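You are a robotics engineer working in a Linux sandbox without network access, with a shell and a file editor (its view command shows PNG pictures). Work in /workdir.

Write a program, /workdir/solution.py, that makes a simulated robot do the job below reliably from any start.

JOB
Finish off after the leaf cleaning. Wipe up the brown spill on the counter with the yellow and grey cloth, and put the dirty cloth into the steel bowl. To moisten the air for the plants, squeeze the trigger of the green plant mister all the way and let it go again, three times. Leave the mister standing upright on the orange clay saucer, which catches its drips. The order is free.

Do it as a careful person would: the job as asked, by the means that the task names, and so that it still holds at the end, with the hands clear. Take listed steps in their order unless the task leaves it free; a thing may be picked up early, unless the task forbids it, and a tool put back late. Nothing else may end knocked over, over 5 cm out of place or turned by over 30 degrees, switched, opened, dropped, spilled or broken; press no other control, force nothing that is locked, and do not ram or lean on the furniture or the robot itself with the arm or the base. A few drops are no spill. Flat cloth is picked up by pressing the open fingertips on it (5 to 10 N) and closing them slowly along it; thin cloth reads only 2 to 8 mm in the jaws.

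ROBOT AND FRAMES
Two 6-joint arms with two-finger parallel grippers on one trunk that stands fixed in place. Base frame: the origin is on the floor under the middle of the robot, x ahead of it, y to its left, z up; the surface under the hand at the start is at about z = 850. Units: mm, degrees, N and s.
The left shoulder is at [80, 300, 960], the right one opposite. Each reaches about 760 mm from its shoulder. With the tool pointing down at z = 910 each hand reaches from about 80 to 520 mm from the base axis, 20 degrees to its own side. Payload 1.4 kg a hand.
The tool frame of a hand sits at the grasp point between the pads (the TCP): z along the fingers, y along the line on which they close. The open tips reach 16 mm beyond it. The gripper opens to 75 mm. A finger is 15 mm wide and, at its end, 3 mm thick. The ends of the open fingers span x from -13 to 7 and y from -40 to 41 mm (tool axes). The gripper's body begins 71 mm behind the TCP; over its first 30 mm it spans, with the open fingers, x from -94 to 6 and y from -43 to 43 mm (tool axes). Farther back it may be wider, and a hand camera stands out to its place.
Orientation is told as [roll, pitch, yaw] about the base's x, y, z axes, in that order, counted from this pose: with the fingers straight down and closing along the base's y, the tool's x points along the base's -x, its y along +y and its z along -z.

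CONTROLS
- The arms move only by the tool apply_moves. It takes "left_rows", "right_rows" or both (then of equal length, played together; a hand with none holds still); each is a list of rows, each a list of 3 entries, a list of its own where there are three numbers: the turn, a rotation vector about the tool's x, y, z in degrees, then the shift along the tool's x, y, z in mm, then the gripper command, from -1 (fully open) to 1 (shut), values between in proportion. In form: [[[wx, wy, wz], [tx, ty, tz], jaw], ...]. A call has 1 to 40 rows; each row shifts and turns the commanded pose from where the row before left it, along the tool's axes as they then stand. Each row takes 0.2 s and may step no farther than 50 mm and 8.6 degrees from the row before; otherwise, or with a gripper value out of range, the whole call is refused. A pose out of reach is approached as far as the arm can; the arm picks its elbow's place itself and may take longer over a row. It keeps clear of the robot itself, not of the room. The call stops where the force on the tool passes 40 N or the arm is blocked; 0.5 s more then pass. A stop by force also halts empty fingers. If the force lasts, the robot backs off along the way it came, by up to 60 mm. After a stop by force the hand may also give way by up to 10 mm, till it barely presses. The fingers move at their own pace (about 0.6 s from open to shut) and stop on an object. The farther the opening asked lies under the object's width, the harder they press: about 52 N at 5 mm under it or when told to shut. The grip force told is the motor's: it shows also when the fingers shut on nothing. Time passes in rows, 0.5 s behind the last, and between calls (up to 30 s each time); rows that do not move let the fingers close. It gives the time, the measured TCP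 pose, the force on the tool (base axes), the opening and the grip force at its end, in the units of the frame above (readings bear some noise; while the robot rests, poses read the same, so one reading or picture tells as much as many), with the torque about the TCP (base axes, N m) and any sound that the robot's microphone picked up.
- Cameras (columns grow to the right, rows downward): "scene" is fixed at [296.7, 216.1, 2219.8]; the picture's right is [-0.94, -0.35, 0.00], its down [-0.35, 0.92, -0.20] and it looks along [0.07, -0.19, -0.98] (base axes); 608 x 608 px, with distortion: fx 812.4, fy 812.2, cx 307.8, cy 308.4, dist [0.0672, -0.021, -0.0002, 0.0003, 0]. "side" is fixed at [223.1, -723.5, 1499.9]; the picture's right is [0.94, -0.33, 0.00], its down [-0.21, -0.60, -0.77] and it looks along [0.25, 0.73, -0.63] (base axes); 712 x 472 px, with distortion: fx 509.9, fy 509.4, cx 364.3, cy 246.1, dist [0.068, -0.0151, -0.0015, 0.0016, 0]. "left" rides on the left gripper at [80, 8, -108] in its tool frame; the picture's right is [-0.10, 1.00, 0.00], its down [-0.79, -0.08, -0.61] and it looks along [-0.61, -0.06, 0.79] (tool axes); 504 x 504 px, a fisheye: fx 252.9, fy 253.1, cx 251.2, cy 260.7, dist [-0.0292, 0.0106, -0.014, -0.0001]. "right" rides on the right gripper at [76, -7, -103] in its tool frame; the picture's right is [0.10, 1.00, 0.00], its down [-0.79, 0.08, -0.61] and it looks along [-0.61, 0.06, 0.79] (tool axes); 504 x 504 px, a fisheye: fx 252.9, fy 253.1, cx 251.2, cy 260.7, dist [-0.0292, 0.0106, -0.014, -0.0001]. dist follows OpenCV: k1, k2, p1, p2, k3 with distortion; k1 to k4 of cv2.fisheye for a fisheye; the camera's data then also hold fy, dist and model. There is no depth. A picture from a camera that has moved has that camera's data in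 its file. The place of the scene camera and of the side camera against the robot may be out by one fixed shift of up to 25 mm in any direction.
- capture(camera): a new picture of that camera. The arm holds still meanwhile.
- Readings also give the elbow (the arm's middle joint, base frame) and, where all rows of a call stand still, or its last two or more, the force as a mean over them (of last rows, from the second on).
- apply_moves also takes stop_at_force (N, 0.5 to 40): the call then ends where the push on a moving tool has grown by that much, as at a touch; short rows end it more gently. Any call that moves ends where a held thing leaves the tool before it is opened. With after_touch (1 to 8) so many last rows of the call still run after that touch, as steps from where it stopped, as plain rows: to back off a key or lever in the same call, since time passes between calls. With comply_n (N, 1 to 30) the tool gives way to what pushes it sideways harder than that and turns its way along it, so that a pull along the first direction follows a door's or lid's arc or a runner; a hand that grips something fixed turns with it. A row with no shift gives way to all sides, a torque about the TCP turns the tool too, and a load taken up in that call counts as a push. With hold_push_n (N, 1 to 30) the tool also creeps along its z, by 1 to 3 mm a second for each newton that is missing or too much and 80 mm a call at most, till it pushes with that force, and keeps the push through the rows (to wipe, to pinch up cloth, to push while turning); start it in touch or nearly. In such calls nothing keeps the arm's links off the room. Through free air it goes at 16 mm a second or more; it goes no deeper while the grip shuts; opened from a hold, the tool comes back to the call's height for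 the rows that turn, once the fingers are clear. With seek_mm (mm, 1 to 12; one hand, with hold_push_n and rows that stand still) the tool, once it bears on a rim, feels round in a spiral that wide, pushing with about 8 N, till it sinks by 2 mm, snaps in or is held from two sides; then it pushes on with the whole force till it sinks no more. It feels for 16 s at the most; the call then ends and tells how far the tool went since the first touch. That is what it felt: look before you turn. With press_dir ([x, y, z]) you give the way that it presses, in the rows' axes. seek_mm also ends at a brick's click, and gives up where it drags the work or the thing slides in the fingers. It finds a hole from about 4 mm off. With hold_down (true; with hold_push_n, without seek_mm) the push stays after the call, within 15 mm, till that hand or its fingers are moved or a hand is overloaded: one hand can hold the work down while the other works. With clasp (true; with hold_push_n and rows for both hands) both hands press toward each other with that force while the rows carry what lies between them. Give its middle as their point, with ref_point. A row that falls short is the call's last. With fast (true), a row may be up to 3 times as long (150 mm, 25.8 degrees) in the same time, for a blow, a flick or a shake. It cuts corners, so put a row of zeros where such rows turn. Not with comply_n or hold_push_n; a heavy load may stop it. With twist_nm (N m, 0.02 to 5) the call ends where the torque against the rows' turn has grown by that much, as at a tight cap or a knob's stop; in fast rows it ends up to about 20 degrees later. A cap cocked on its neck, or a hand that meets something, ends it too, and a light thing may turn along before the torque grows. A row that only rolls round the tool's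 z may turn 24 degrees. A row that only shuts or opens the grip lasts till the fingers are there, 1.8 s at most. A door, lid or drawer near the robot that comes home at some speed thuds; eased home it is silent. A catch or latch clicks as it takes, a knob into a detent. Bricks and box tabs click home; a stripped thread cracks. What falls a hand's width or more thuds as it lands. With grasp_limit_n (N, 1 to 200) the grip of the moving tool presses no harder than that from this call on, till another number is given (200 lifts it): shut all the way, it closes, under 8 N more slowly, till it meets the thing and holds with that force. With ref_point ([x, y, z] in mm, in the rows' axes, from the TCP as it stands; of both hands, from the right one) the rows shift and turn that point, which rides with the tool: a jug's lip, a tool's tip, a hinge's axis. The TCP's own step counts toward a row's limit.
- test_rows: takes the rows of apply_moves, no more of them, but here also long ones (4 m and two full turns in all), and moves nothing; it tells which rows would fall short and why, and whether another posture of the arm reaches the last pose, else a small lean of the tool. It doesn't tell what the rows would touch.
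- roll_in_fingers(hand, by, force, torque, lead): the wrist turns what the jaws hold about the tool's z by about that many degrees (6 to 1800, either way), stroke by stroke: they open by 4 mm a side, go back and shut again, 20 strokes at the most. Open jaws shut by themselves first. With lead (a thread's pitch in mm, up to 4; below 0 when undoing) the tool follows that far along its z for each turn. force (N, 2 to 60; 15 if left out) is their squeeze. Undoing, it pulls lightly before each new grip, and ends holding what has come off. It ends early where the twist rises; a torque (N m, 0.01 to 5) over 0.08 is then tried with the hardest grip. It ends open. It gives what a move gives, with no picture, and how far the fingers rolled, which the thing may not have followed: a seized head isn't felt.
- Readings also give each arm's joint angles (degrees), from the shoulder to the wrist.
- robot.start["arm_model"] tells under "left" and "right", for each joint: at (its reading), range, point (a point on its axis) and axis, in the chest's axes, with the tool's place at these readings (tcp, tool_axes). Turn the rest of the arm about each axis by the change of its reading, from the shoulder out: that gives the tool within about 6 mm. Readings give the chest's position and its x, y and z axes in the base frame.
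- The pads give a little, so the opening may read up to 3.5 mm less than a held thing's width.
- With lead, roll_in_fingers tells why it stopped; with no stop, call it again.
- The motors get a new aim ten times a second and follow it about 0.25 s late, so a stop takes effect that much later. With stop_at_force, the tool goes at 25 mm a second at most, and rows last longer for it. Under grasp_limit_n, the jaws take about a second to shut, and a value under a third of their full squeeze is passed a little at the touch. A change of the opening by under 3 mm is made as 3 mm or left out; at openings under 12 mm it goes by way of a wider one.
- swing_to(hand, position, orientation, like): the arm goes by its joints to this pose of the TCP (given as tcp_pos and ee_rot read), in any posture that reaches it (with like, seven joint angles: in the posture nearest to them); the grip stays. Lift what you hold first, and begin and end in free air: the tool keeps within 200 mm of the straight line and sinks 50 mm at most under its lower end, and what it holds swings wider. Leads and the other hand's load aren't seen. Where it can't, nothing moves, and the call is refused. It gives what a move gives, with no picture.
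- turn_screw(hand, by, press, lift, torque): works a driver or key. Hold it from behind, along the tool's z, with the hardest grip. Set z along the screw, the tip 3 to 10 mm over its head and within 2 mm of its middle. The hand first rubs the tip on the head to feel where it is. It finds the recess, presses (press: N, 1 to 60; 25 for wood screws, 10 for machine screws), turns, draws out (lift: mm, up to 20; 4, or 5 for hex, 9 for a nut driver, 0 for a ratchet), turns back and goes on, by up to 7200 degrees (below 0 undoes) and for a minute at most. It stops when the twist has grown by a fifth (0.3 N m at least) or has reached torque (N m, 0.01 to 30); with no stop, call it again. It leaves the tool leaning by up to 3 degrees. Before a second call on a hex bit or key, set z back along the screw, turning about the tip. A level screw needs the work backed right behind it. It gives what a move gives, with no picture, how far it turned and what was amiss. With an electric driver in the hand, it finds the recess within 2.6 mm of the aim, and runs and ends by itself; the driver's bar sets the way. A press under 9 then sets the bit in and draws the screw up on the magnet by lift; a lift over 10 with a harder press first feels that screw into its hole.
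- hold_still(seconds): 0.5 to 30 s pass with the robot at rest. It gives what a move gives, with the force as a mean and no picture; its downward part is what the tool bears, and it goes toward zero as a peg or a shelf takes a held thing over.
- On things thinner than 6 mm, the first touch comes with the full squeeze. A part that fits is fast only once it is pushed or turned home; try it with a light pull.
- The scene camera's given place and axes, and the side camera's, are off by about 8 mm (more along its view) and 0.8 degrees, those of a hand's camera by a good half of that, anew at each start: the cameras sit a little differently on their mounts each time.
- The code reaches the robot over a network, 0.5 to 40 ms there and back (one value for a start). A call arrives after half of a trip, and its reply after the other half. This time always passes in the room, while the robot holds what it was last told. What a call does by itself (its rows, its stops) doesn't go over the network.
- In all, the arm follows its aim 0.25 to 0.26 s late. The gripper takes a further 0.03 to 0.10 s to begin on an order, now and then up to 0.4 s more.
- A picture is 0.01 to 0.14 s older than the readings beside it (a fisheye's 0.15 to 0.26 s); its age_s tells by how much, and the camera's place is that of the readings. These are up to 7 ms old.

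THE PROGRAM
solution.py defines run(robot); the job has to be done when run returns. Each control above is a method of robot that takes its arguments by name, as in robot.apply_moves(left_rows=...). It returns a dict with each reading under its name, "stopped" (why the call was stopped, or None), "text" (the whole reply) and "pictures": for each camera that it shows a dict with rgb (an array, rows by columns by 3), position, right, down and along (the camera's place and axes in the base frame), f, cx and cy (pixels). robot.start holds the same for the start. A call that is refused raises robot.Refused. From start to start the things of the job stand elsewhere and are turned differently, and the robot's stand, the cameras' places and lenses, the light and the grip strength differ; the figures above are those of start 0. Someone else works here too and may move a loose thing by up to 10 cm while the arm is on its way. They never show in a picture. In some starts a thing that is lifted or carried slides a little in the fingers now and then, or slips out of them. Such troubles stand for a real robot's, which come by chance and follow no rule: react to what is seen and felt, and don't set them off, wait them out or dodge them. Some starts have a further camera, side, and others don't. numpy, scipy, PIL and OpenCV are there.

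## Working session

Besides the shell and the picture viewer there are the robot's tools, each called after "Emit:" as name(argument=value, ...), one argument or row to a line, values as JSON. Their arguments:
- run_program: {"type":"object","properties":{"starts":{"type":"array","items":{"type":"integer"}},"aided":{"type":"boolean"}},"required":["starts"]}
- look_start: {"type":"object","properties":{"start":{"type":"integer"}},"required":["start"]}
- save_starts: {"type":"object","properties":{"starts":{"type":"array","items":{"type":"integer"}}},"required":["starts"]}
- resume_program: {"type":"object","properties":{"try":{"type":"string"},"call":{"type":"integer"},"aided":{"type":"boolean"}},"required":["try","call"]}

Start 0 reads:
time_s: 0.0
left_tcp_pos: [396.9, 302.5, 884.9]
left_ee_rot: [0.3, 0.0, 0.0]
left_wrist_force: [0.1, 0.5, 0.1]
left_moment: [-0.01, -0.02, 0.0]
left_opening: 75.0
left_gripper_force: 0.0
left_joint angles: [-0.2, 26.8, 0.0, 93.2, 60.0, 90.3, -0.3]
left_elbow: [198.9, 301.1, 1196.0]
right_tcp_pos: [378.3, -408.3, 885.0]
right_ee_rot: [-0.3, -0.1, -0.1]
right_wrist_force: [0.2, 0.2, -0.1]
right_moment: [-0.01, -0.03, -0.02]
right_opening: 75.0
right_gripper_force: 0.1
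right_joint angles: [-16.5, 26.0, 0.0, 94.3, 59.5, 90.3, -16.4]
right_elbow: [190.1, -339.0, 1196.9]
chest position: [0.1, 0.0, 960.1]
chest axes: [[1.0, 0.0, 0.0], [0.0, 1.0, 0.0], [0.0, 0.0, 1.0]]
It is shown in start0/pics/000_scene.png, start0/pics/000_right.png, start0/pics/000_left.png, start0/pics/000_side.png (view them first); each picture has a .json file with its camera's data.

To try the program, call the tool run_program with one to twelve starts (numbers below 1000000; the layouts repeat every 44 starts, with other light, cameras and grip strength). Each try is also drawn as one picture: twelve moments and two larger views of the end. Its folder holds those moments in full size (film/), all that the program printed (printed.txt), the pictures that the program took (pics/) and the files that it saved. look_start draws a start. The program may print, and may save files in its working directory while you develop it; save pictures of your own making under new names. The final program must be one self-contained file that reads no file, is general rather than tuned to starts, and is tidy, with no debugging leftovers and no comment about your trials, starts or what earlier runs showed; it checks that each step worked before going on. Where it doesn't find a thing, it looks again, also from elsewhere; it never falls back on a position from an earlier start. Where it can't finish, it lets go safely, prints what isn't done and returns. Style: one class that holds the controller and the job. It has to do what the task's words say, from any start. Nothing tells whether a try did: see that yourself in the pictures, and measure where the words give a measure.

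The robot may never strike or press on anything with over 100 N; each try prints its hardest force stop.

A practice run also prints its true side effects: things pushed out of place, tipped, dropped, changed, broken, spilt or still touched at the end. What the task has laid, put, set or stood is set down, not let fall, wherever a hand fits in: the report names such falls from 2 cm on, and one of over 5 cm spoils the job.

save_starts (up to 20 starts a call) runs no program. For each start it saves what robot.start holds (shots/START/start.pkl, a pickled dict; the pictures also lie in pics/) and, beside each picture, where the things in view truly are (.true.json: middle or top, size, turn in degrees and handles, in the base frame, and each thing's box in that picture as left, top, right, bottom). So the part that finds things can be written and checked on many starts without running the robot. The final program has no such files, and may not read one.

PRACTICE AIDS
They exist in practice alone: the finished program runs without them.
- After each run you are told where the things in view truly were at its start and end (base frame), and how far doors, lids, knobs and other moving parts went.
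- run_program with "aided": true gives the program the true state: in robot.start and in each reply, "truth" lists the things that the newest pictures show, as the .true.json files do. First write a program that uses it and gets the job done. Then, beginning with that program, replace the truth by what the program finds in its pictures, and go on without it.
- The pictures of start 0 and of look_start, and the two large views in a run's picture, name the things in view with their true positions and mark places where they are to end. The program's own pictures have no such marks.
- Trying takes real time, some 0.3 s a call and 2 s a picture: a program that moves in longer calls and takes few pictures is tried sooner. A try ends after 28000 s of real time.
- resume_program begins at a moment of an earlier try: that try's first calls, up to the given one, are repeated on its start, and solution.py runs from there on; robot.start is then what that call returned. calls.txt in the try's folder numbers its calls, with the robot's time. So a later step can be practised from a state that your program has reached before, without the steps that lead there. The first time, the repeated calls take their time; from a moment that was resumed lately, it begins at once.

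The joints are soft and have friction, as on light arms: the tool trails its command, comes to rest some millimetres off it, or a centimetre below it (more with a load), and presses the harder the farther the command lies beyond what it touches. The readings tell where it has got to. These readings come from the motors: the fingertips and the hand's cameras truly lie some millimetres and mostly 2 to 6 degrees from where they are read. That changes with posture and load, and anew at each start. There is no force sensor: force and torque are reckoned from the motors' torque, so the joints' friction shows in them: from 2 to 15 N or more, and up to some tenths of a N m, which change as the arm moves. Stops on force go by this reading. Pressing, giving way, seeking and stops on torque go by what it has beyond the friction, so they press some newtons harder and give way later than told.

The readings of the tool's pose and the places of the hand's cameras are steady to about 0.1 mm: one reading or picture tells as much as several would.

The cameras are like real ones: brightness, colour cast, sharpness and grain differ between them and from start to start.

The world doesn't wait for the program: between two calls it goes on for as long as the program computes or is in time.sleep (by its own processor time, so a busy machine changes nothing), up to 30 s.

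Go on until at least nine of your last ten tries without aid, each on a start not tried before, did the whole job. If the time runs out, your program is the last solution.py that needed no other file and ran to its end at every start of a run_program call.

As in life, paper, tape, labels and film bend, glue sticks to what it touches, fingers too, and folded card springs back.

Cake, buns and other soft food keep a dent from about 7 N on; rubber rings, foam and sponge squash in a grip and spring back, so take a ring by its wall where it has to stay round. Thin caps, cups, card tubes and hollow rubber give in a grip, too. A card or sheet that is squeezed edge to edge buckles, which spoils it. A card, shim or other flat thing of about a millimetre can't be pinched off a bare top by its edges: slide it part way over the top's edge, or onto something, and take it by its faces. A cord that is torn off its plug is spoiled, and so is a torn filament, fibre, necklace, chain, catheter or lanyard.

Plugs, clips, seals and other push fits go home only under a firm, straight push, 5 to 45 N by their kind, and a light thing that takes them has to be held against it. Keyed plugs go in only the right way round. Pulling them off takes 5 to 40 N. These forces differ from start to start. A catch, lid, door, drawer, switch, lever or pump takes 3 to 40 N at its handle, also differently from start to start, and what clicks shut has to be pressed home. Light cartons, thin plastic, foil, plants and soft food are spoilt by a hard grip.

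```bash
cd /workdir; ls -laR . | head -60; cat start0/pics/*.json; nproc; free -g; python3 -c "import sys, numpy, scipy, cv2, PIL; print(sys.version, numpy.__version__, scipy.__version__, cv2.__version__, PIL.__version__)"
```

```text
.:
total 16
drwxr-xr-x  4 agent agent 4096 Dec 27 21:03 .
drwxr-xr-x 22 root  root  4096 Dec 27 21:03 ..
drwxr-xr-x  2 agent agent 4096 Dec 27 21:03 pics
drwxr-xr-x  3 agent agent 4096 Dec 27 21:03 start0

./pics:
total 8
drwxr-xr-x 2 agent agent 4096 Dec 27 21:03 .
drwxr-xr-x 4 agent agent 4096 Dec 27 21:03 ..

./start0:
total 12
drwxr-xr-x 3 agent agent 4096 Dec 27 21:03 .
drwxr-xr-x 4 agent agent 4096 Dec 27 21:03 ..
drwxr-xr-x 2 agent agent 4096 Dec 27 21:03 pics

./start0/pics:
total 1664
drwxr-xr-x 2 agent agent   4096 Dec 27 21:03 .
drwxr-xr-x 3 agent agent   4096 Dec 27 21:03 ..
-rw-r--r-- 1 agent agent    271 Jan  1  1970 000_left.json
-rw-r--r-- 1 agent agent 341220 Jan  1  1970 000_left.png
-rw-r--r-- 1 agent agent    272 Jan  1  1970 000_right.json
-rw-r--r-- 1 agent agent 301594 Jan  1  1970 000_right.png
-rw-r--r-- 1 agent agent    275 Jan  1  1970 000_scene.json
-rw-r--r-- 1 agent agent 538861 Jan  1  1970 000_scene.png
-rw-r--r-- 1 agent agent    275 Jan  1  1970 000_side.json
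-rw-r--r-- 1 agent agent 488037 Jan  1  1970 000_side.png
{"position": [317.1, 309.9, 991.6], "right": [0.0995, 0.995, 0.0058], "down": [0.7872, -0.0822, 0.6112], "along": [0.6087, -0.0562, -0.7914], "f": 252.9, "cx": 251.2, "cy": 260.7, "fy": 253.1, "dist": [-0.0292, 0.0106, -0.014, -0.0001], "model": "fisheye", "age_s": 0.19}{"position": [302.3, -415.3, 988.0], "right": [-0.094, 0.9955, -0.0056], "down": [0.7866, 0.0778, 0.6125], "along": [0.6102, 0.0532, -0.7905], "f": 252.9, "cx": 251.2, "cy": 260.7, "fy": 253.1, "dist": [-0.0292, 0.0106, -0.014, -0.0001], "model": "fisheye", "age_s": 0.24}{"position": [296.7, 216.1, 2219.8], "right": [-0.9354, -0.3535, 0.0], "down": [-0.3463, 0.9165, -0.2004], "along": [0.0708, -0.1875, -0.9797], "f": 812.4, "cx": 307.8, "cy": 308.4, "fy": 812.2, "dist": [0.0672, -0.021, -0.0002, 0.0003, 0], "model": "radial", "age_s": 0.035}{"position": [223.1, -723.5, 1499.9], "right": [0.9442, -0.3293, 0.0], "down": [-0.2086, -0.5982, -0.7737], "along": [0.2548, 0.7306, -0.6335], "f": 509.9, "cx": 364.3, "cy": 246.1, "fy": 509.4, "dist": [0.068, -0.0151, -0.0015, 0.0016, 0], "model": "radial", "age_s": 0.032}2
               total        used        free      shared  buff/cache   available
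Mem:               3           0           3           0           0           3
Swap:              0           0           0
3.13.15 (main, Aug  5 2026, 12:25:43) [GCC 15.3.0] 2.3.5 1.16.1 4.12.0 12.3.0
```

View /workdir/start0/pics/000_scene.png

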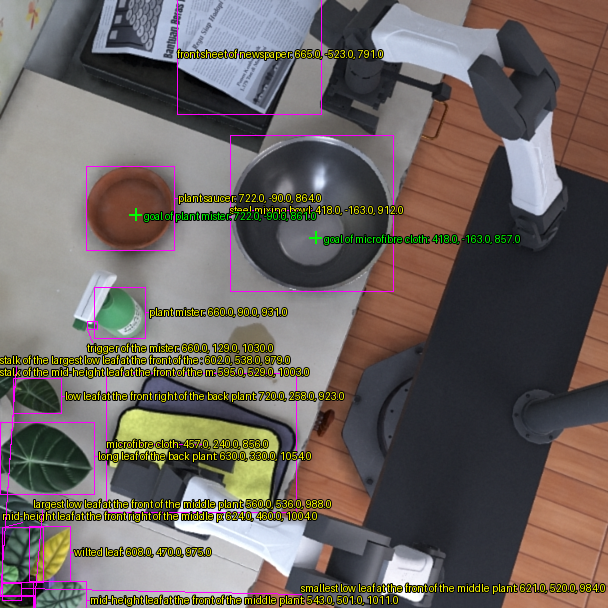

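View /workdir/start0/pics/000_side.png

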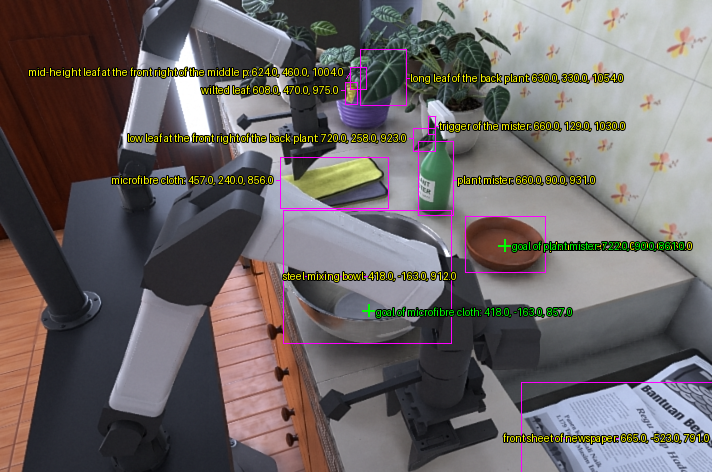

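View /workdir/start0/pics/000_left.png

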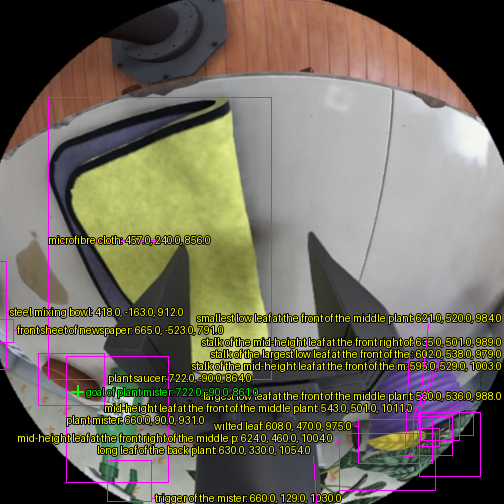

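View /workdir/start0/pics/000_right.png

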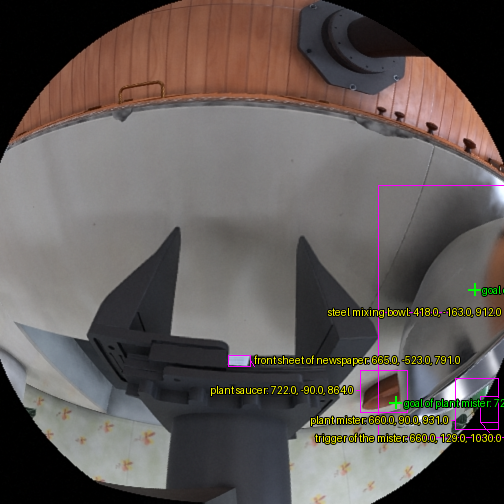

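Emit:
save_starts(
  starts=[0,1,2,3,4,5,6,7,8,9,10,11,12,13,14,15,16,17,18,19],
)

```text
shots/0: start.pkl, pics/000_scene.true.json, pics/000_right.true.json, pics/000_left.true.json, pics/000_side.true.json
shots/1: start.pkl, pics/000_scene.true.json, pics/000_right.true.json, pics/000_left.true.json, pics/000_side.true.json
shots/2: start.pkl, pics/000_scene.true.json, pics/000_right.true.json, pics/000_left.true.json, pics/000_side.true.json
shots/3: start.pkl, pics/000_scene.true.json, pics/000_right.true.json, pics/000_left.true.json, pics/000_side.true.json
shots/4: start.pkl, pics/000_scene.true.json, pics/000_right.true.json, pics/000_left.true.json, pics/000_side.true.json
shots/5: start.pkl, pics/000_scene.true.json, pics/000_right.true.json, pics/000_left.true.json, pics/000_side.true.json
shots/6: start.pkl, pics/000_scene.true.json, pics/000_right.true.json, pics/000_left.true.json, pics/000_side.true.json
shots/7: start.pkl, pics/000_scene.true.json, pics/000_right.true.json, pics/000_left.true.json, pics/000_side.true.json
shots/8: start.pkl, pics/000_scene.true.json, pics/000_right.true.json, pics/000_left.true.json, pics/000_side.true.json
shots/9: start.pkl, pics/000_scene.true.json, pics/000_right.true.json, pics/000_left.true.json, pics/000_side.true.json
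shots/10: start.pkl, pics/000_scene.true.json, pics/000_right.true.json, pics/000_left.true.json, pics/000_side.true.json
shots/11: start.pkl, pics/000_scene.true.json, pics/000_right.true.json, pics/000_left.true.json, pics/000_side.true.json
shots/12: start.pkl, pics/000_scene.true.json, pics/000_right.true.json, pics/000_left.true.json, pics/000_side.true.json
shots/13: start.pkl, pics/000_scene.true.json, pics/000_right.true.json, pics/000_left.true.json, pics/000_side.true.json
shots/14: start.pkl, pics/000_scene.true.json, pics/000_right.true.json, pics/000_left.true.json, pics/000_side.true.json
shots/15: start.pkl, pics/000_scene.true.json, pics/000_right.true.json, pics/000_left.true.json, pics/000_side.true.json
shots/16: start.pkl, pics/000_scene.true.json, pics/000_right.true.json, pics/000_left.true.json, pics/000_side.true.json
shots/17: start.pkl, pics/000_scene.true.json, pics/000_right.true.json, pics/000_left.true.json, pics/000_side.true.json
shots/18: start.pkl, pics/000_scene.true.json, pics/000_right.true.json, pics/000_left.true.json, pics/000_side.true.json
shots/19: start.pkl, pics/000_scene.true.json, pics/000_right.true.json, pics/000_left.true.json, pics/000_side.true.json
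```

```bash
cd /workdir; ls -R shots/0; cat shots/0/pics/000_scene.true.json; echo; python3 -c "
import pickle, pprint
s=pickle.load(open('shots/0/start.pkl','rb'))
for k,v in s.items():
    if k=='pictures':
        for c,p in v.items(): print(c,{a:(b if a!='rgb' else b.shape) for a,b in p.items()})
    else: print(k, pprint.pformat(v,width=200))
"
```

```text
shots/0:
pics
start.pkl

shots/0/pics:
000_left.json
000_left.png
000_left.true.json
000_right.json
000_right.png
000_right.true.json
000_scene.json
000_scene.png
000_scene.true.json
000_side.json
000_side.png
000_side.true.json
{"time_s": 0.0, "things": [{"name": "microfibre cloth", "centre": [457.0, 240.0, 856.0], "corners": [[582.0, 162.0, 853.0], [591.0, 321.0, 857.0], [312.0, 294.0, 859.0], [323.0, 167.0, 854.0]], "top_z": 870.0, "own_corners": [[582.0, 162.0, 853.0], [598.0, 229.0, 858.0], [346.0, 179.0, 859.0], [323.0, 167.0, 854.0]], "lies_open": 0.57, "box": [106, 373, 296, 512]}, {"name": "steel mixing bowl", "centre": [418.0, -163.0, 912.0], "size": [260.0, 256.0, 125.0], "yaw": -82.0, "tilt": 0, "foot_top_z": [850.0, 975.0], "box": [230, 135, 393, 291]}, {"name": "trigger of the mister", "centre": [660.0, 129.0, 1030.0], "handles": [[660.0, 136.0, 1025.0]], "moves": "turns", "axis": [-1.0, 0.0, 0.0], "pivot": [660.0, 125.0, 1049.0], "now": -0.0, "shut_open": [0.0, 20.0], "box": [87, 321, 97, 329]}, {"name": "plant mister", "centre": [660.0, 90.0, 931.0], "size": [66.0, 66.0, 162.0], "yaw": -90.0, "tilt": 0, "foot_top_z": [850.0, 1012.0], "box": [94, 287, 145, 338]}, {"name": "plant saucer", "centre": [722.0, -90.0, 864.0], "size": [150.0, 150.0, 28.0], "yaw": 154.0, "tilt": 0, "foot_top_z": [850.0, 878.0], "box": [86, 166, 174, 250]}, {"name": "wilted leaf", "centre": [608.0, 470.0, 975.0], "size": [108.0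, 76.0, 25.0], "yaw": -90.0, "tilt": 0, "foot_top_z": [962.0, 987.0], "box": [29, 526, 70, 581]}, {"name": "mid-height leaf at the front of the middle plant", "centre": [543.0, 501.0, 1011.0], "moves": "turns", "axis": [0.43, -0.89, 0.15], "pivot": [544.0, 503.0, 1016.0], "now": 0.0, "shut_open": [0.0, 55.0], "box": [33, 581, 86, 618]}, {"name": "long leaf of the back plant", "centre": [630.0, 330.0, 1054.0], "moves": "turns", "axis": [0.44, -0.87, -0.23], "pivot": [643.0, 338.0, 1075.0], "now": 0.4, "shut_open": [0.0, 55.0], "box": [0, 422, 94, 494]}, {"name": "mid-height leaf at the front right of the middle p", "centre": [624.0, 460.0, 1004.0], "moves": "turns", "axis": [0.92, 0.0, 0.39], "pivot": [617.0, 480.0, 1011.0], "now": 0.3, "shut_open": [0.0, 55.0], "box": [2, 527, 43, 582]}, {"name": "largest low leaf at the front of the middle plant", "centre": [560.0, 536.0, 988.0], "moves": "turns", "axis": [-0.6, -0.65, -0.48], "pivot": [562.0, 535.0, 992.0], "now": 0.0, "shut_open": [0.0, 55.0], "box": [33, 614, 52, 621]}, {"name": "front sheet of newspaper", "centre": [665.0, -523.0, 791.0], "corners": [[771.0, -393.0, 801.0], [590.0, -375.0, 775.0], [562.0, -653.0, 771.0], [743.0, -671.0, 798.0]], "top_z": 806.0, "own_corners": [[590.0, -375.0, 775.0], [562.0, -653.0, 771.0], [743.0, -671.0, 798.0], [771.0, -393.0, 801.0]], "lies_open": 1.0, "box": [177, -2, 321, 114]}, {"name": "stalk of the mid-height leaf at the front of the m", "centre": [595.0, 529.0, 1003.0], "moves": "turns", "axis": [0.28, -0.96, 0.0], "pivot": [644.0, 532.0, 960.0], "now": 0.1, "shut_open": [0.0, -45.0], "box": [-5, 596, 35, 611]}, {"name": "stalk of the largest low leaf at the front of the ", "centre": [602.0, 538.0, 979.0], "moves": "turns", "axis": [-0.01, -1.0, 0.0], "pivot": [644.0, 535.0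, 960.0], "now": 0.0, "shut_open": [0.0, -45.0], "box": [-2, 595, 35, 615]}, {"name": "stalk of the mid-height leaf at the front right of", "centre": [635.0, 501.0, 989.0], "moves": "turns", "axis": [0.83, -0.56, 0.0], "pivot": [649.0, 526.0, 960.0], "now": 0.0, "shut_open": [0.0, -45.0]}, {"name": "smallest low leaf at the front of the middle plant", "centre": [621.0, 520.0, 984.0], "moves": "turns", "axis": [0.37, 0.86, 0.36], "pivot": [617.0, 523.0, 985.0], "now": 0.0, "shut_open": [0.0, 55.0], "box": [2, 583, 21, 600]}, {"name": "low leaf at the front right of the back plant", "centre": [720.0, 258.0, 923.0], "moves": "turns", "axis": [-0.29, -0.96, 0.01], "pivot": [731.0, 257.0, 935.0], "now": 0.0, "shut_open": [0.0, 55.0], "box": [13, 378, 61, 413]}]}
stopped None
text ('time_s: 0.0\n'
 'left_tcp_pos: [396.9, 302.5, 884.9]\n'
 'left_ee_rot: [0.3, 0.0, 0.0]\n'
 'left_wrist_force: [0.1, 0.5, 0.1]\n'
 'left_moment: [-0.01, -0.02, 0.0]\n'
 'left_opening: 75.0\n'
 'left_gripper_force: 0.0\n'
 'left_joint angles: [-0.2, 26.8, 0.0, 93.2, 60.0, 90.3, -0.3]\n'
 'left_elbow: [198.9, 301.1, 1196.0]\n'
 'right_tcp_pos: [378.3, -408.3, 885.0]\n'
 'right_ee_rot: [-0.3, -0.1, -0.1]\n'
 'right_wrist_force: [0.2, 0.2, -0.1]\n'
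 'right_moment: [-0.01, -0.03, -0.02]\n'
 'right_opening: 75.0\n'
 'right_gripper_force: 0.1\n'
 'right_joint angles: [-16.5, 26.0, 0.0, 94.3, 59.5, 90.3, -16.4]\n'
 'right_elbow: [190.1, -339.0, 1196.9]\n'
 'chest position: [0.1, 0.0, 960.1]\n'
 'chest axes: [[1.0, 0.0, 0.0], [0.0, 1.0, 0.0], [0.0, 0.0, 1.0]]')
time_s 0.0
left_tcp_pos [396.9, 302.5, 884.9]
left_ee_rot [0.3, 0.0, 0.0]
left_wrist_force [0.1, 0.5, 0.1]
left_moment [-0.01, -0.02, 0.0]
left_opening 75.0
left_gripper_force 0.0
left_joint angles [-0.2, 26.8, 0.0, 93.2, 60.0, 90.3, -0.3]
left_elbow [198.9, 301.1, 1196.0]
right_tcp_pos [378.3, -408.3, 885.0]
right_ee_rot [-0.3, -0.1, -0.1]
right_wrist_force [0.2, 0.2, -0.1]
right_moment [-0.01, -0.03, -0.02]
right_opening 75.0
right_gripper_force 0.1
right_joint angles [-16.5, 26.0, 0.0, 94.3, 59.5, 90.3, -16.4]
right_elbow [190.1, -339.0, 1196.9]
chest position [0.1, 0.0, 960.1]
chest axes [[1.0, 0.0, 0.0], [0.0, 1.0, 0.0], [0.0, 0.0, 1.0]]
scene {'position': array([ 296.7,  216.1, 2219.8]), 'right': array([-0.9354, -0.3535,  0.    ]), 'down': array([-0.3463,  0.9165, -0.2004]), 'along': array([ 0.0708, -0.1875, -0.9797]), 'f': 812.4, 'cx': 307.8, 'cy': 308.4, 'fy': 812.2, 'dist': array([ 0.0672, -0.021 , -0.0002,  0.0003,  0.    ]), 'model': 'radial', 'age_s': 0.035, 'rgb': (608, 608, 3)}
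right {'position': array([ 302.3, -415.3,  988. ]), 'right': array([-0.094 ,  0.9955, -0.0056]), 'down': array([0.7866, 0.0778, 0.6125]), 'along': array([ 0.6102,  0.0532, -0.7905]), 'f': 252.9, 'cx': 251.2, 'cy': 260.7, 'fy': 253.1, 'dist': array([-0.0292,  0.0106, -0.014 , -0.0001]), 'model': 'fisheye', 'age_s': 0.24, 'rgb': (504, 504, 3)}
left {'position': array([317.1, 309.9, 991.6]), 'right': array([0.0995, 0.995 , 0.0058]), 'down': array([ 0.7872, -0.0822,  0.6112]), 'along': array([ 0.6087, -0.0562, -0.7914]), 'f': 252.9, 'cx': 251.2, 'cy': 260.7, 'fy': 253.1, 'dist': array([-0.0292,  0.0106, -0.014 , -0.0001]), 'model': 'fisheye', 'age_s': 0.19, 'rgb': (504, 504, 3)}
side {'position': array([ 223.1, -723.5, 1499.9]), 'right': array([ 0.9442, -0.3293,  0.    ]), 'down': array([-0.2086, -0.5982, -0.7737]), 'along': array([ 0.2548,  0.7306, -0.6335]), 'f': 509.9, 'cx': 364.3, 'cy': 246.1, 'fy': 509.4, 'dist': array([ 0.068 , -0.0151, -0.0015,  0.0016,  0.    ]), 'model': 'radial', 'age_s': 0.032, 'rgb': (472, 712, 3)}
arm_model {'left': {'at': [-0.23, 26.76, 0.0, 93.23, 60.0, 90.3, -0.26],
          'axis': [[0.0, 0.0, -1.0], [-0.0041, 1.0, 0.0], [0.0, 0.0, 0.0], [-0.0041, 1.0, 0.0], [-0.0041, 1.0, 0.0], [1.0, 0.0041, 0.0001], [-0.0001, -0.0053, 1.0]],
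          'point': [[60.0, 300.0, -40.9], [80.0, 300.1, 0.0], [80.0, 300.1, 0.0], [198.9, 300.5, 235.7], [441.1, 301.5, 165.2], [480.6, 301.7, 91.2], [441.1, 301.7, 55.9]],
          'range': [[-148.0, 173.0], [-88.0, 118.0], [0.0, 0.0], [2.0, 175.0], [-88.0, 88.0], [2.0, 178.0], [-118.0, 118.0]],
          'slides': [False, False, False, False, False, False, False],
          'tcp': [397.1, 302.5, -75.1],
          'tool_axes': [[-1.0, 0.0004, -0.0001], [0.0004, 1.0, 0.0053], [0.0001, 0.0053, -1.0]]},
 'right': {'at': [-16.53, 25.99, 0.0, 94.34, 59.5, 90.31, -16.42],
           'axis': [[0.0, 0.0, 1.0], [0.2845, 0.9587, 0.0], [0.0, 0.0, 0.0], [0.2845, 0.9587, 0.0], [0.2845, 0.9587, 0.0], [-0.9587, 0.2845, -0.003], [0.0013, -0.0059, -1.0]],
           'point': [[60.0, -300.0, -40.9], [79.2, -305.7, 0.0], [79.2, -305.7, 0.0], [190.1, -338.6, 237.3], [421.9, -407.3, 165.4], [459.9, -418.7, 91.5], [422.1, -407.6, 56.1]],
           'range': [[-148.0, 173.0], [-88.0, 118.0], [0.0, 0.0], [2.0, 175.0], [-88.0, 88.0], [2.0, 178.0], [-118.0, 118.0]],
           'slides': [False, False, False, False, False, False, False],
           'tcp': [378.3, -408.3, -75.0],
           'tool_axes': [[-1.0, 0.0019, -0.0013], [0.0019, 1.0, -0.0059], [0.0013, -0.0059, -1.0]]}}
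```

Emit:
save_starts(
  starts=[20,21,22,23,24,25,26,27,28,29,30,31,32,33,34,35,36,37,38,39],
)

```text
shots/20: start.pkl, pics/000_scene.true.json, pics/000_right.true.json, pics/000_left.true.json, pics/000_side.true.json
shots/21: start.pkl, pics/000_scene.true.json, pics/000_right.true.json, pics/000_left.true.json, pics/000_side.true.json
shots/22: start.pkl, pics/000_scene.true.json, pics/000_right.true.json, pics/000_left.true.json, pics/000_side.true.json
shots/23: start.pkl, pics/000_scene.true.json, pics/000_right.true.json, pics/000_left.true.json, pics/000_side.true.json
shots/24: start.pkl, pics/000_scene.true.json, pics/000_right.true.json, pics/000_left.true.json, pics/000_side.true.json
shots/25: start.pkl, pics/000_scene.true.json, pics/000_right.true.json, pics/000_left.true.json, pics/000_side.true.json
shots/26: start.pkl, pics/000_scene.true.json, pics/000_right.true.json, pics/000_left.true.json, pics/000_side.true.json
shots/27: start.pkl, pics/000_scene.true.json, pics/000_right.true.json, pics/000_left.true.json, pics/000_side.true.json
shots/28: start.pkl, pics/000_scene.true.json, pics/000_right.true.json, pics/000_left.true.json, pics/000_side.true.json
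shots/29: start.pkl, pics/000_scene.true.json, pics/000_right.true.json, pics/000_left.true.json, pics/000_side.true.json
shots/30: start.pkl, pics/000_scene.true.json, pics/000_right.true.json, pics/000_left.true.json, pics/000_side.true.json
shots/31: start.pkl, pics/000_scene.true.json, pics/000_right.true.json, pics/000_left.true.json, pics/000_side.true.json
shots/32: start.pkl, pics/000_scene.true.json, pics/000_right.true.json, pics/000_left.true.json, pics/000_side.true.json
shots/33: start.pkl, pics/000_scene.true.json, pics/000_right.true.json, pics/000_left.true.json, pics/000_side.true.json
shots/34: start.pkl, pics/000_scene.true.json, pics/000_right.true.json, pics/000_left.true.json, pics/000_side.true.json
shots/35: start.pkl, pics/000_scene.true.json, pics/000_right.true.json, pics/000_left.true.json, pics/000_side.true.json
shots/36: start.pkl, pics/000_scene.true.json, pics/000_right.true.json, pics/000_left.true.json, pics/000_side.true.json
shots/37: start.pkl, pics/000_scene.true.json, pics/000_right.true.json, pics/000_left.true.json, pics/000_side.true.json
shots/38: start.pkl, pics/000_scene.true.json, pics/000_right.true.json, pics/000_left.true.json, pics/000_side.true.json
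shots/39: start.pkl, pics/000_scene.true.json, pics/000_right.true.json, pics/000_left.true.json, pics/000_side.true.json
```

```bash
cd /workdir; mkdir -p dev; cat > dev/mont.py <<'E'
import pickle,sys,numpy as np,cv2
def load(i): return pickle.load(open(f'/workdir/shots/{i}/start.pkl','rb'))
def mont(ims,cols,size=None):
    h=max(i.shape[0] for i in ims); w=max(i.shape[1] for i in ims)
    rows=(len(ims)+cols-1)//cols
    o=np.zeros((rows*h,cols*w,3),np.uint8)
    for k,i in enumerate(ims):
        o[k//cols*h:k//cols*h+i.shape[0],k%cols*w:k%cols*w+i.shape[1]]=i
    return o
if __name__=='__main__':
    cam=sys.argv[1]; a,b=int(sys.argv[2]),int(sys.argv[3])
    ims=[]
    for i in range(a,b):
        s=load(i)
        if cam in s['pictures']:
            im=s['pictures'][cam]['rgb'][:,:,::-1].copy()
            cv2.putText(im,str(i),(5,25),0,0.9,(0,0,255),2)
            ims.append(im)
    cv2.imwrite('/workdir/dev/m.png',mont(ims,int(sys.argv[4]) if len(sys.argv)>4 else 3))
E
python3 dev/mont.py scene 0 9; cp dev/m.png dev/m0.png;  python3 dev/mont.py scene 9 18; cp dev/m.png dev/m1.png
```

```text
(no output)
```

View /workdir/dev/m0.png

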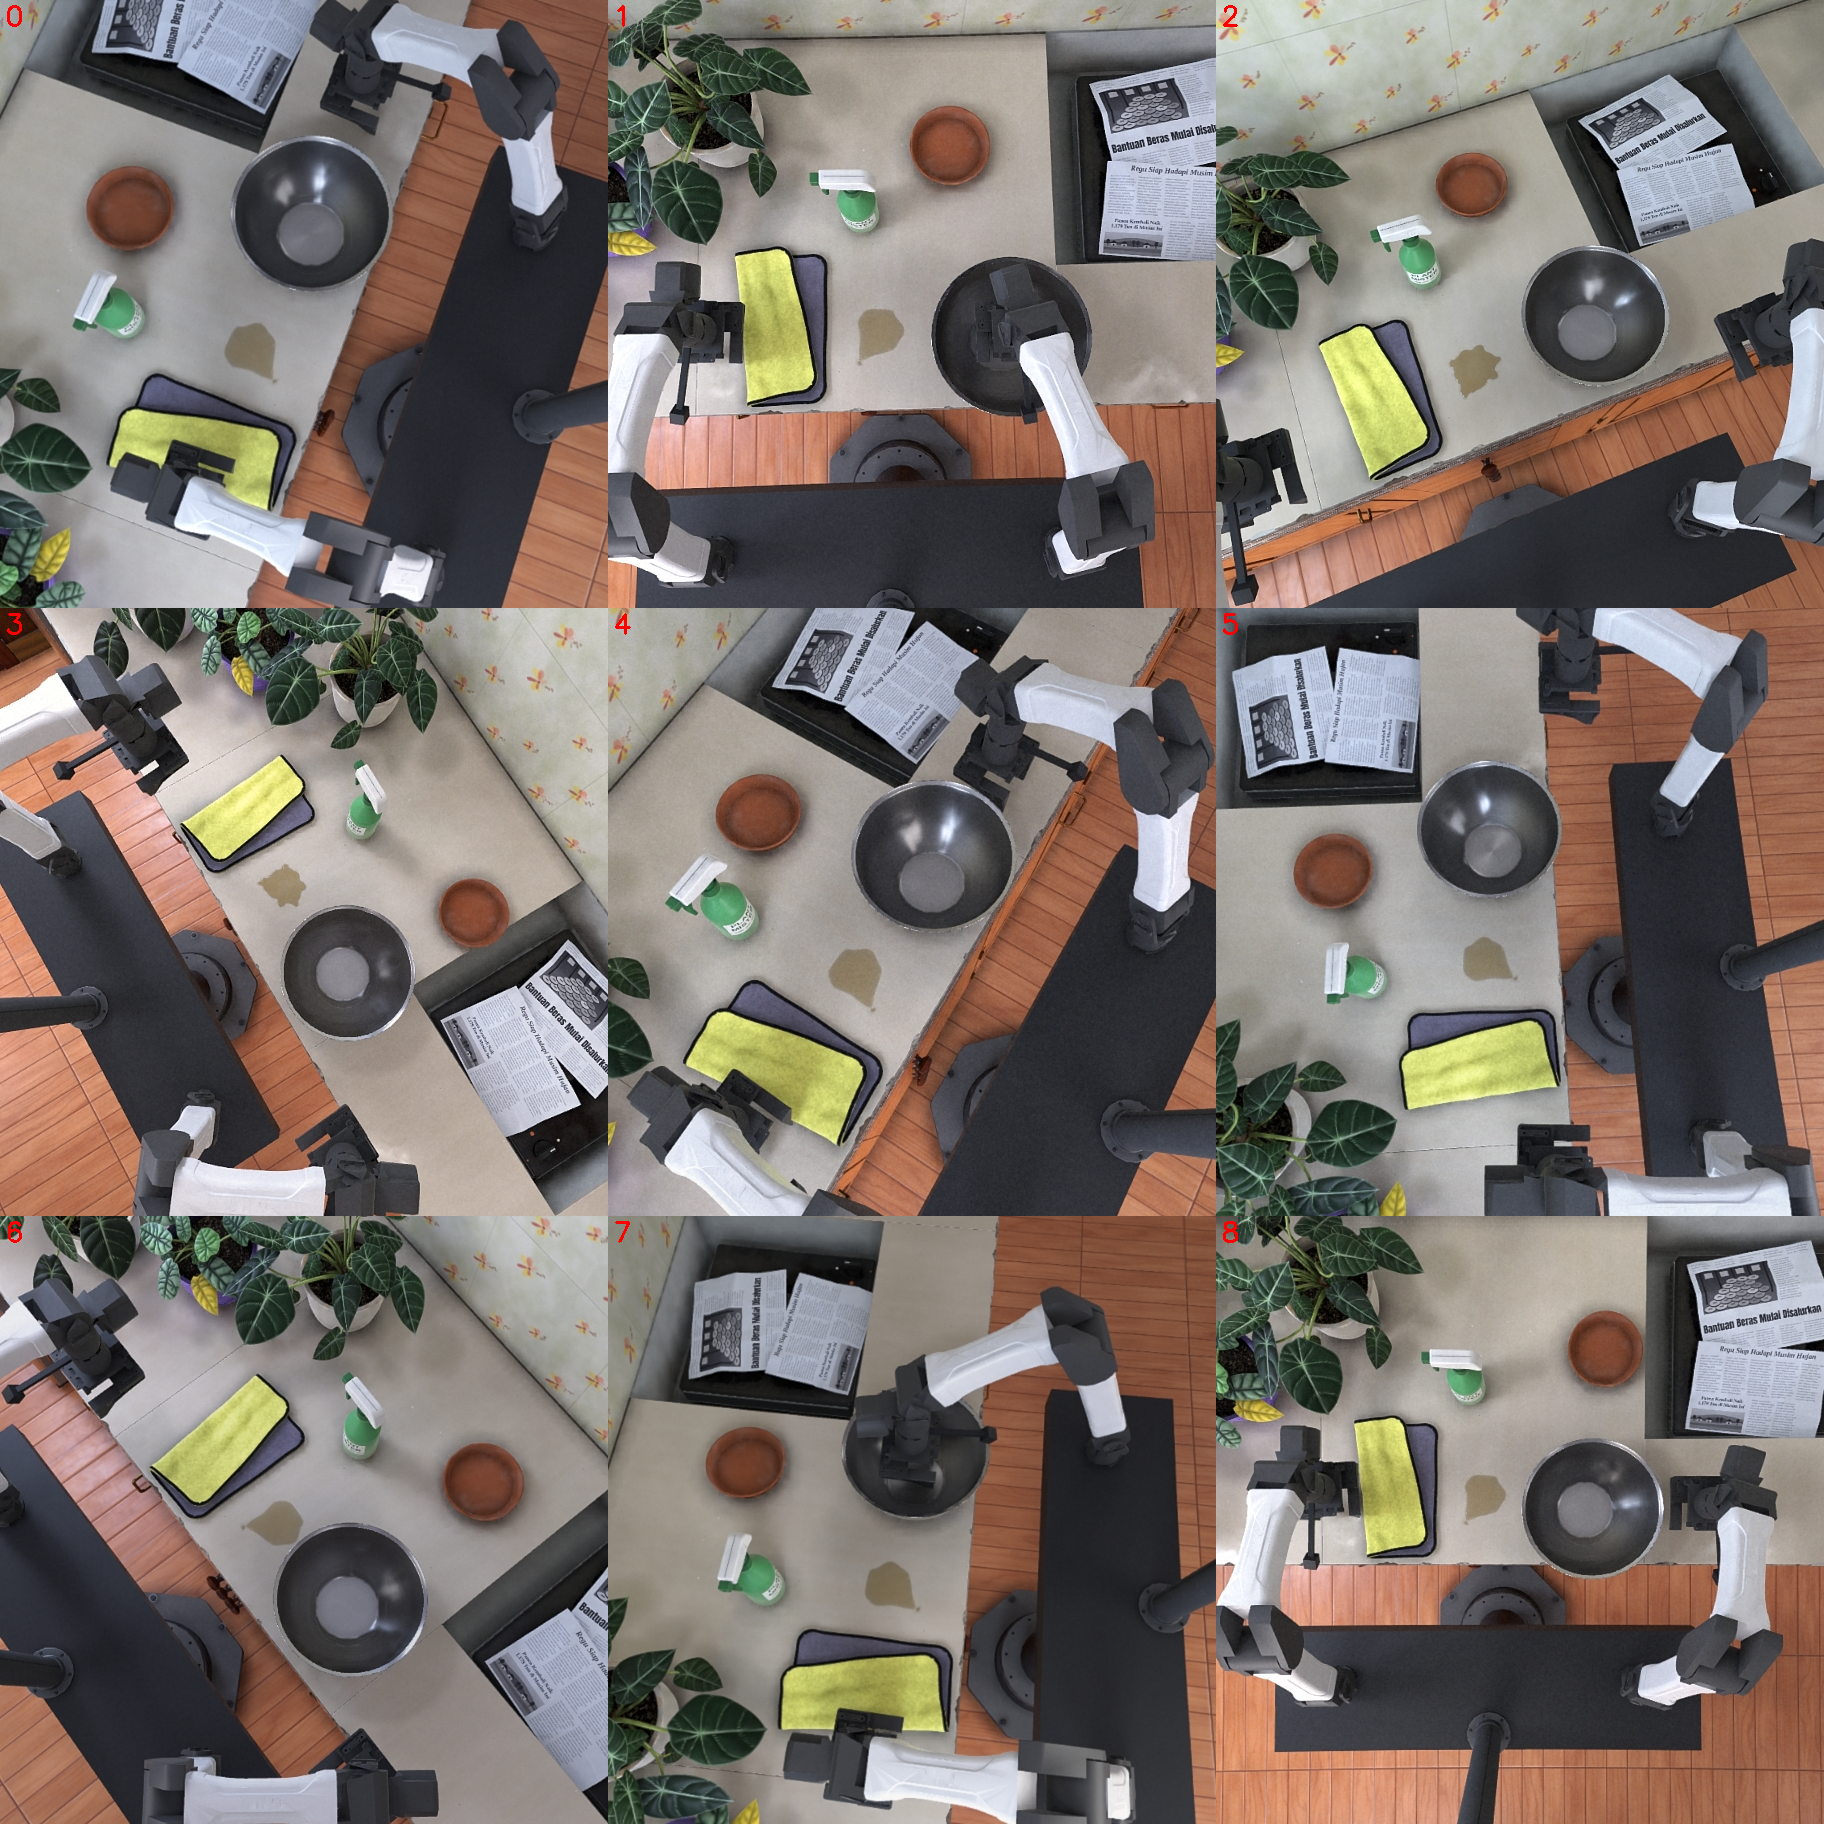

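View /workdir/dev/m1.png

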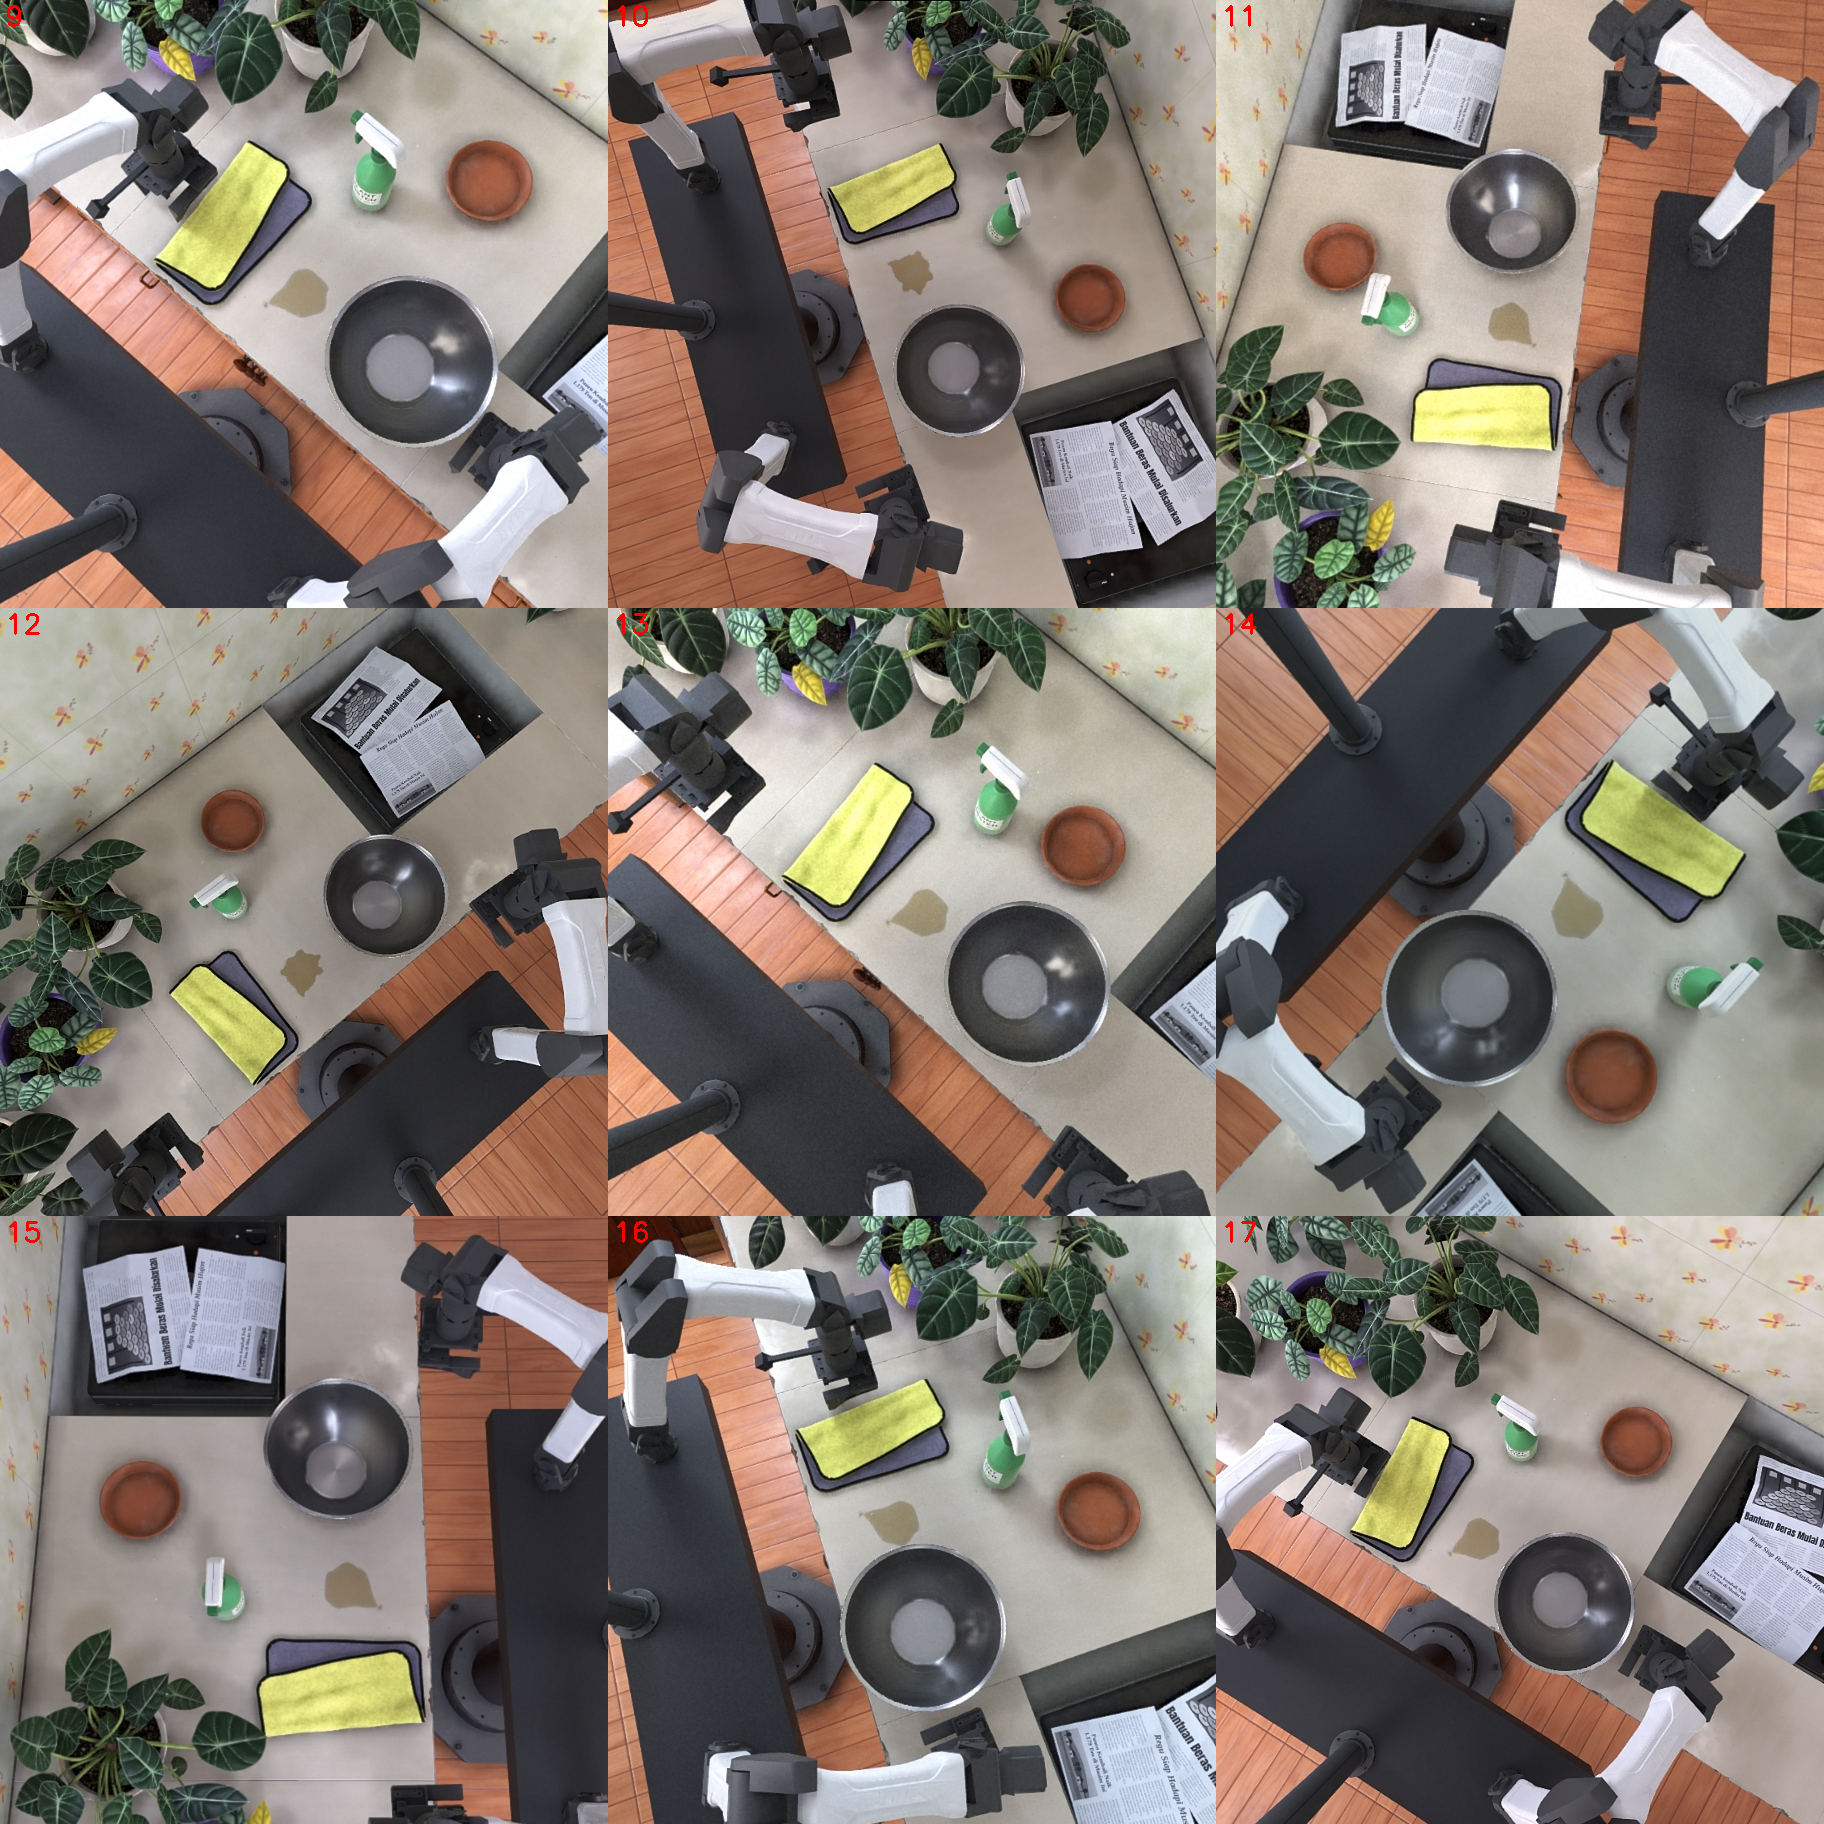

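Emit:
save_starts(
  starts=[40,41,42,43],
)

```text
shots/40: start.pkl, pics/000_scene.true.json, pics/000_right.true.json, pics/000_left.true.json, pics/000_side.true.json
shots/41: start.pkl, pics/000_scene.true.json, pics/000_right.true.json, pics/000_left.true.json, pics/000_side.true.json
shots/42: start.pkl, pics/000_scene.true.json, pics/000_right.true.json, pics/000_left.true.json, pics/000_side.true.json
shots/43: start.pkl, pics/000_scene.true.json, pics/000_right.true.json, pics/000_left.true.json, pics/000_side.true.json
```

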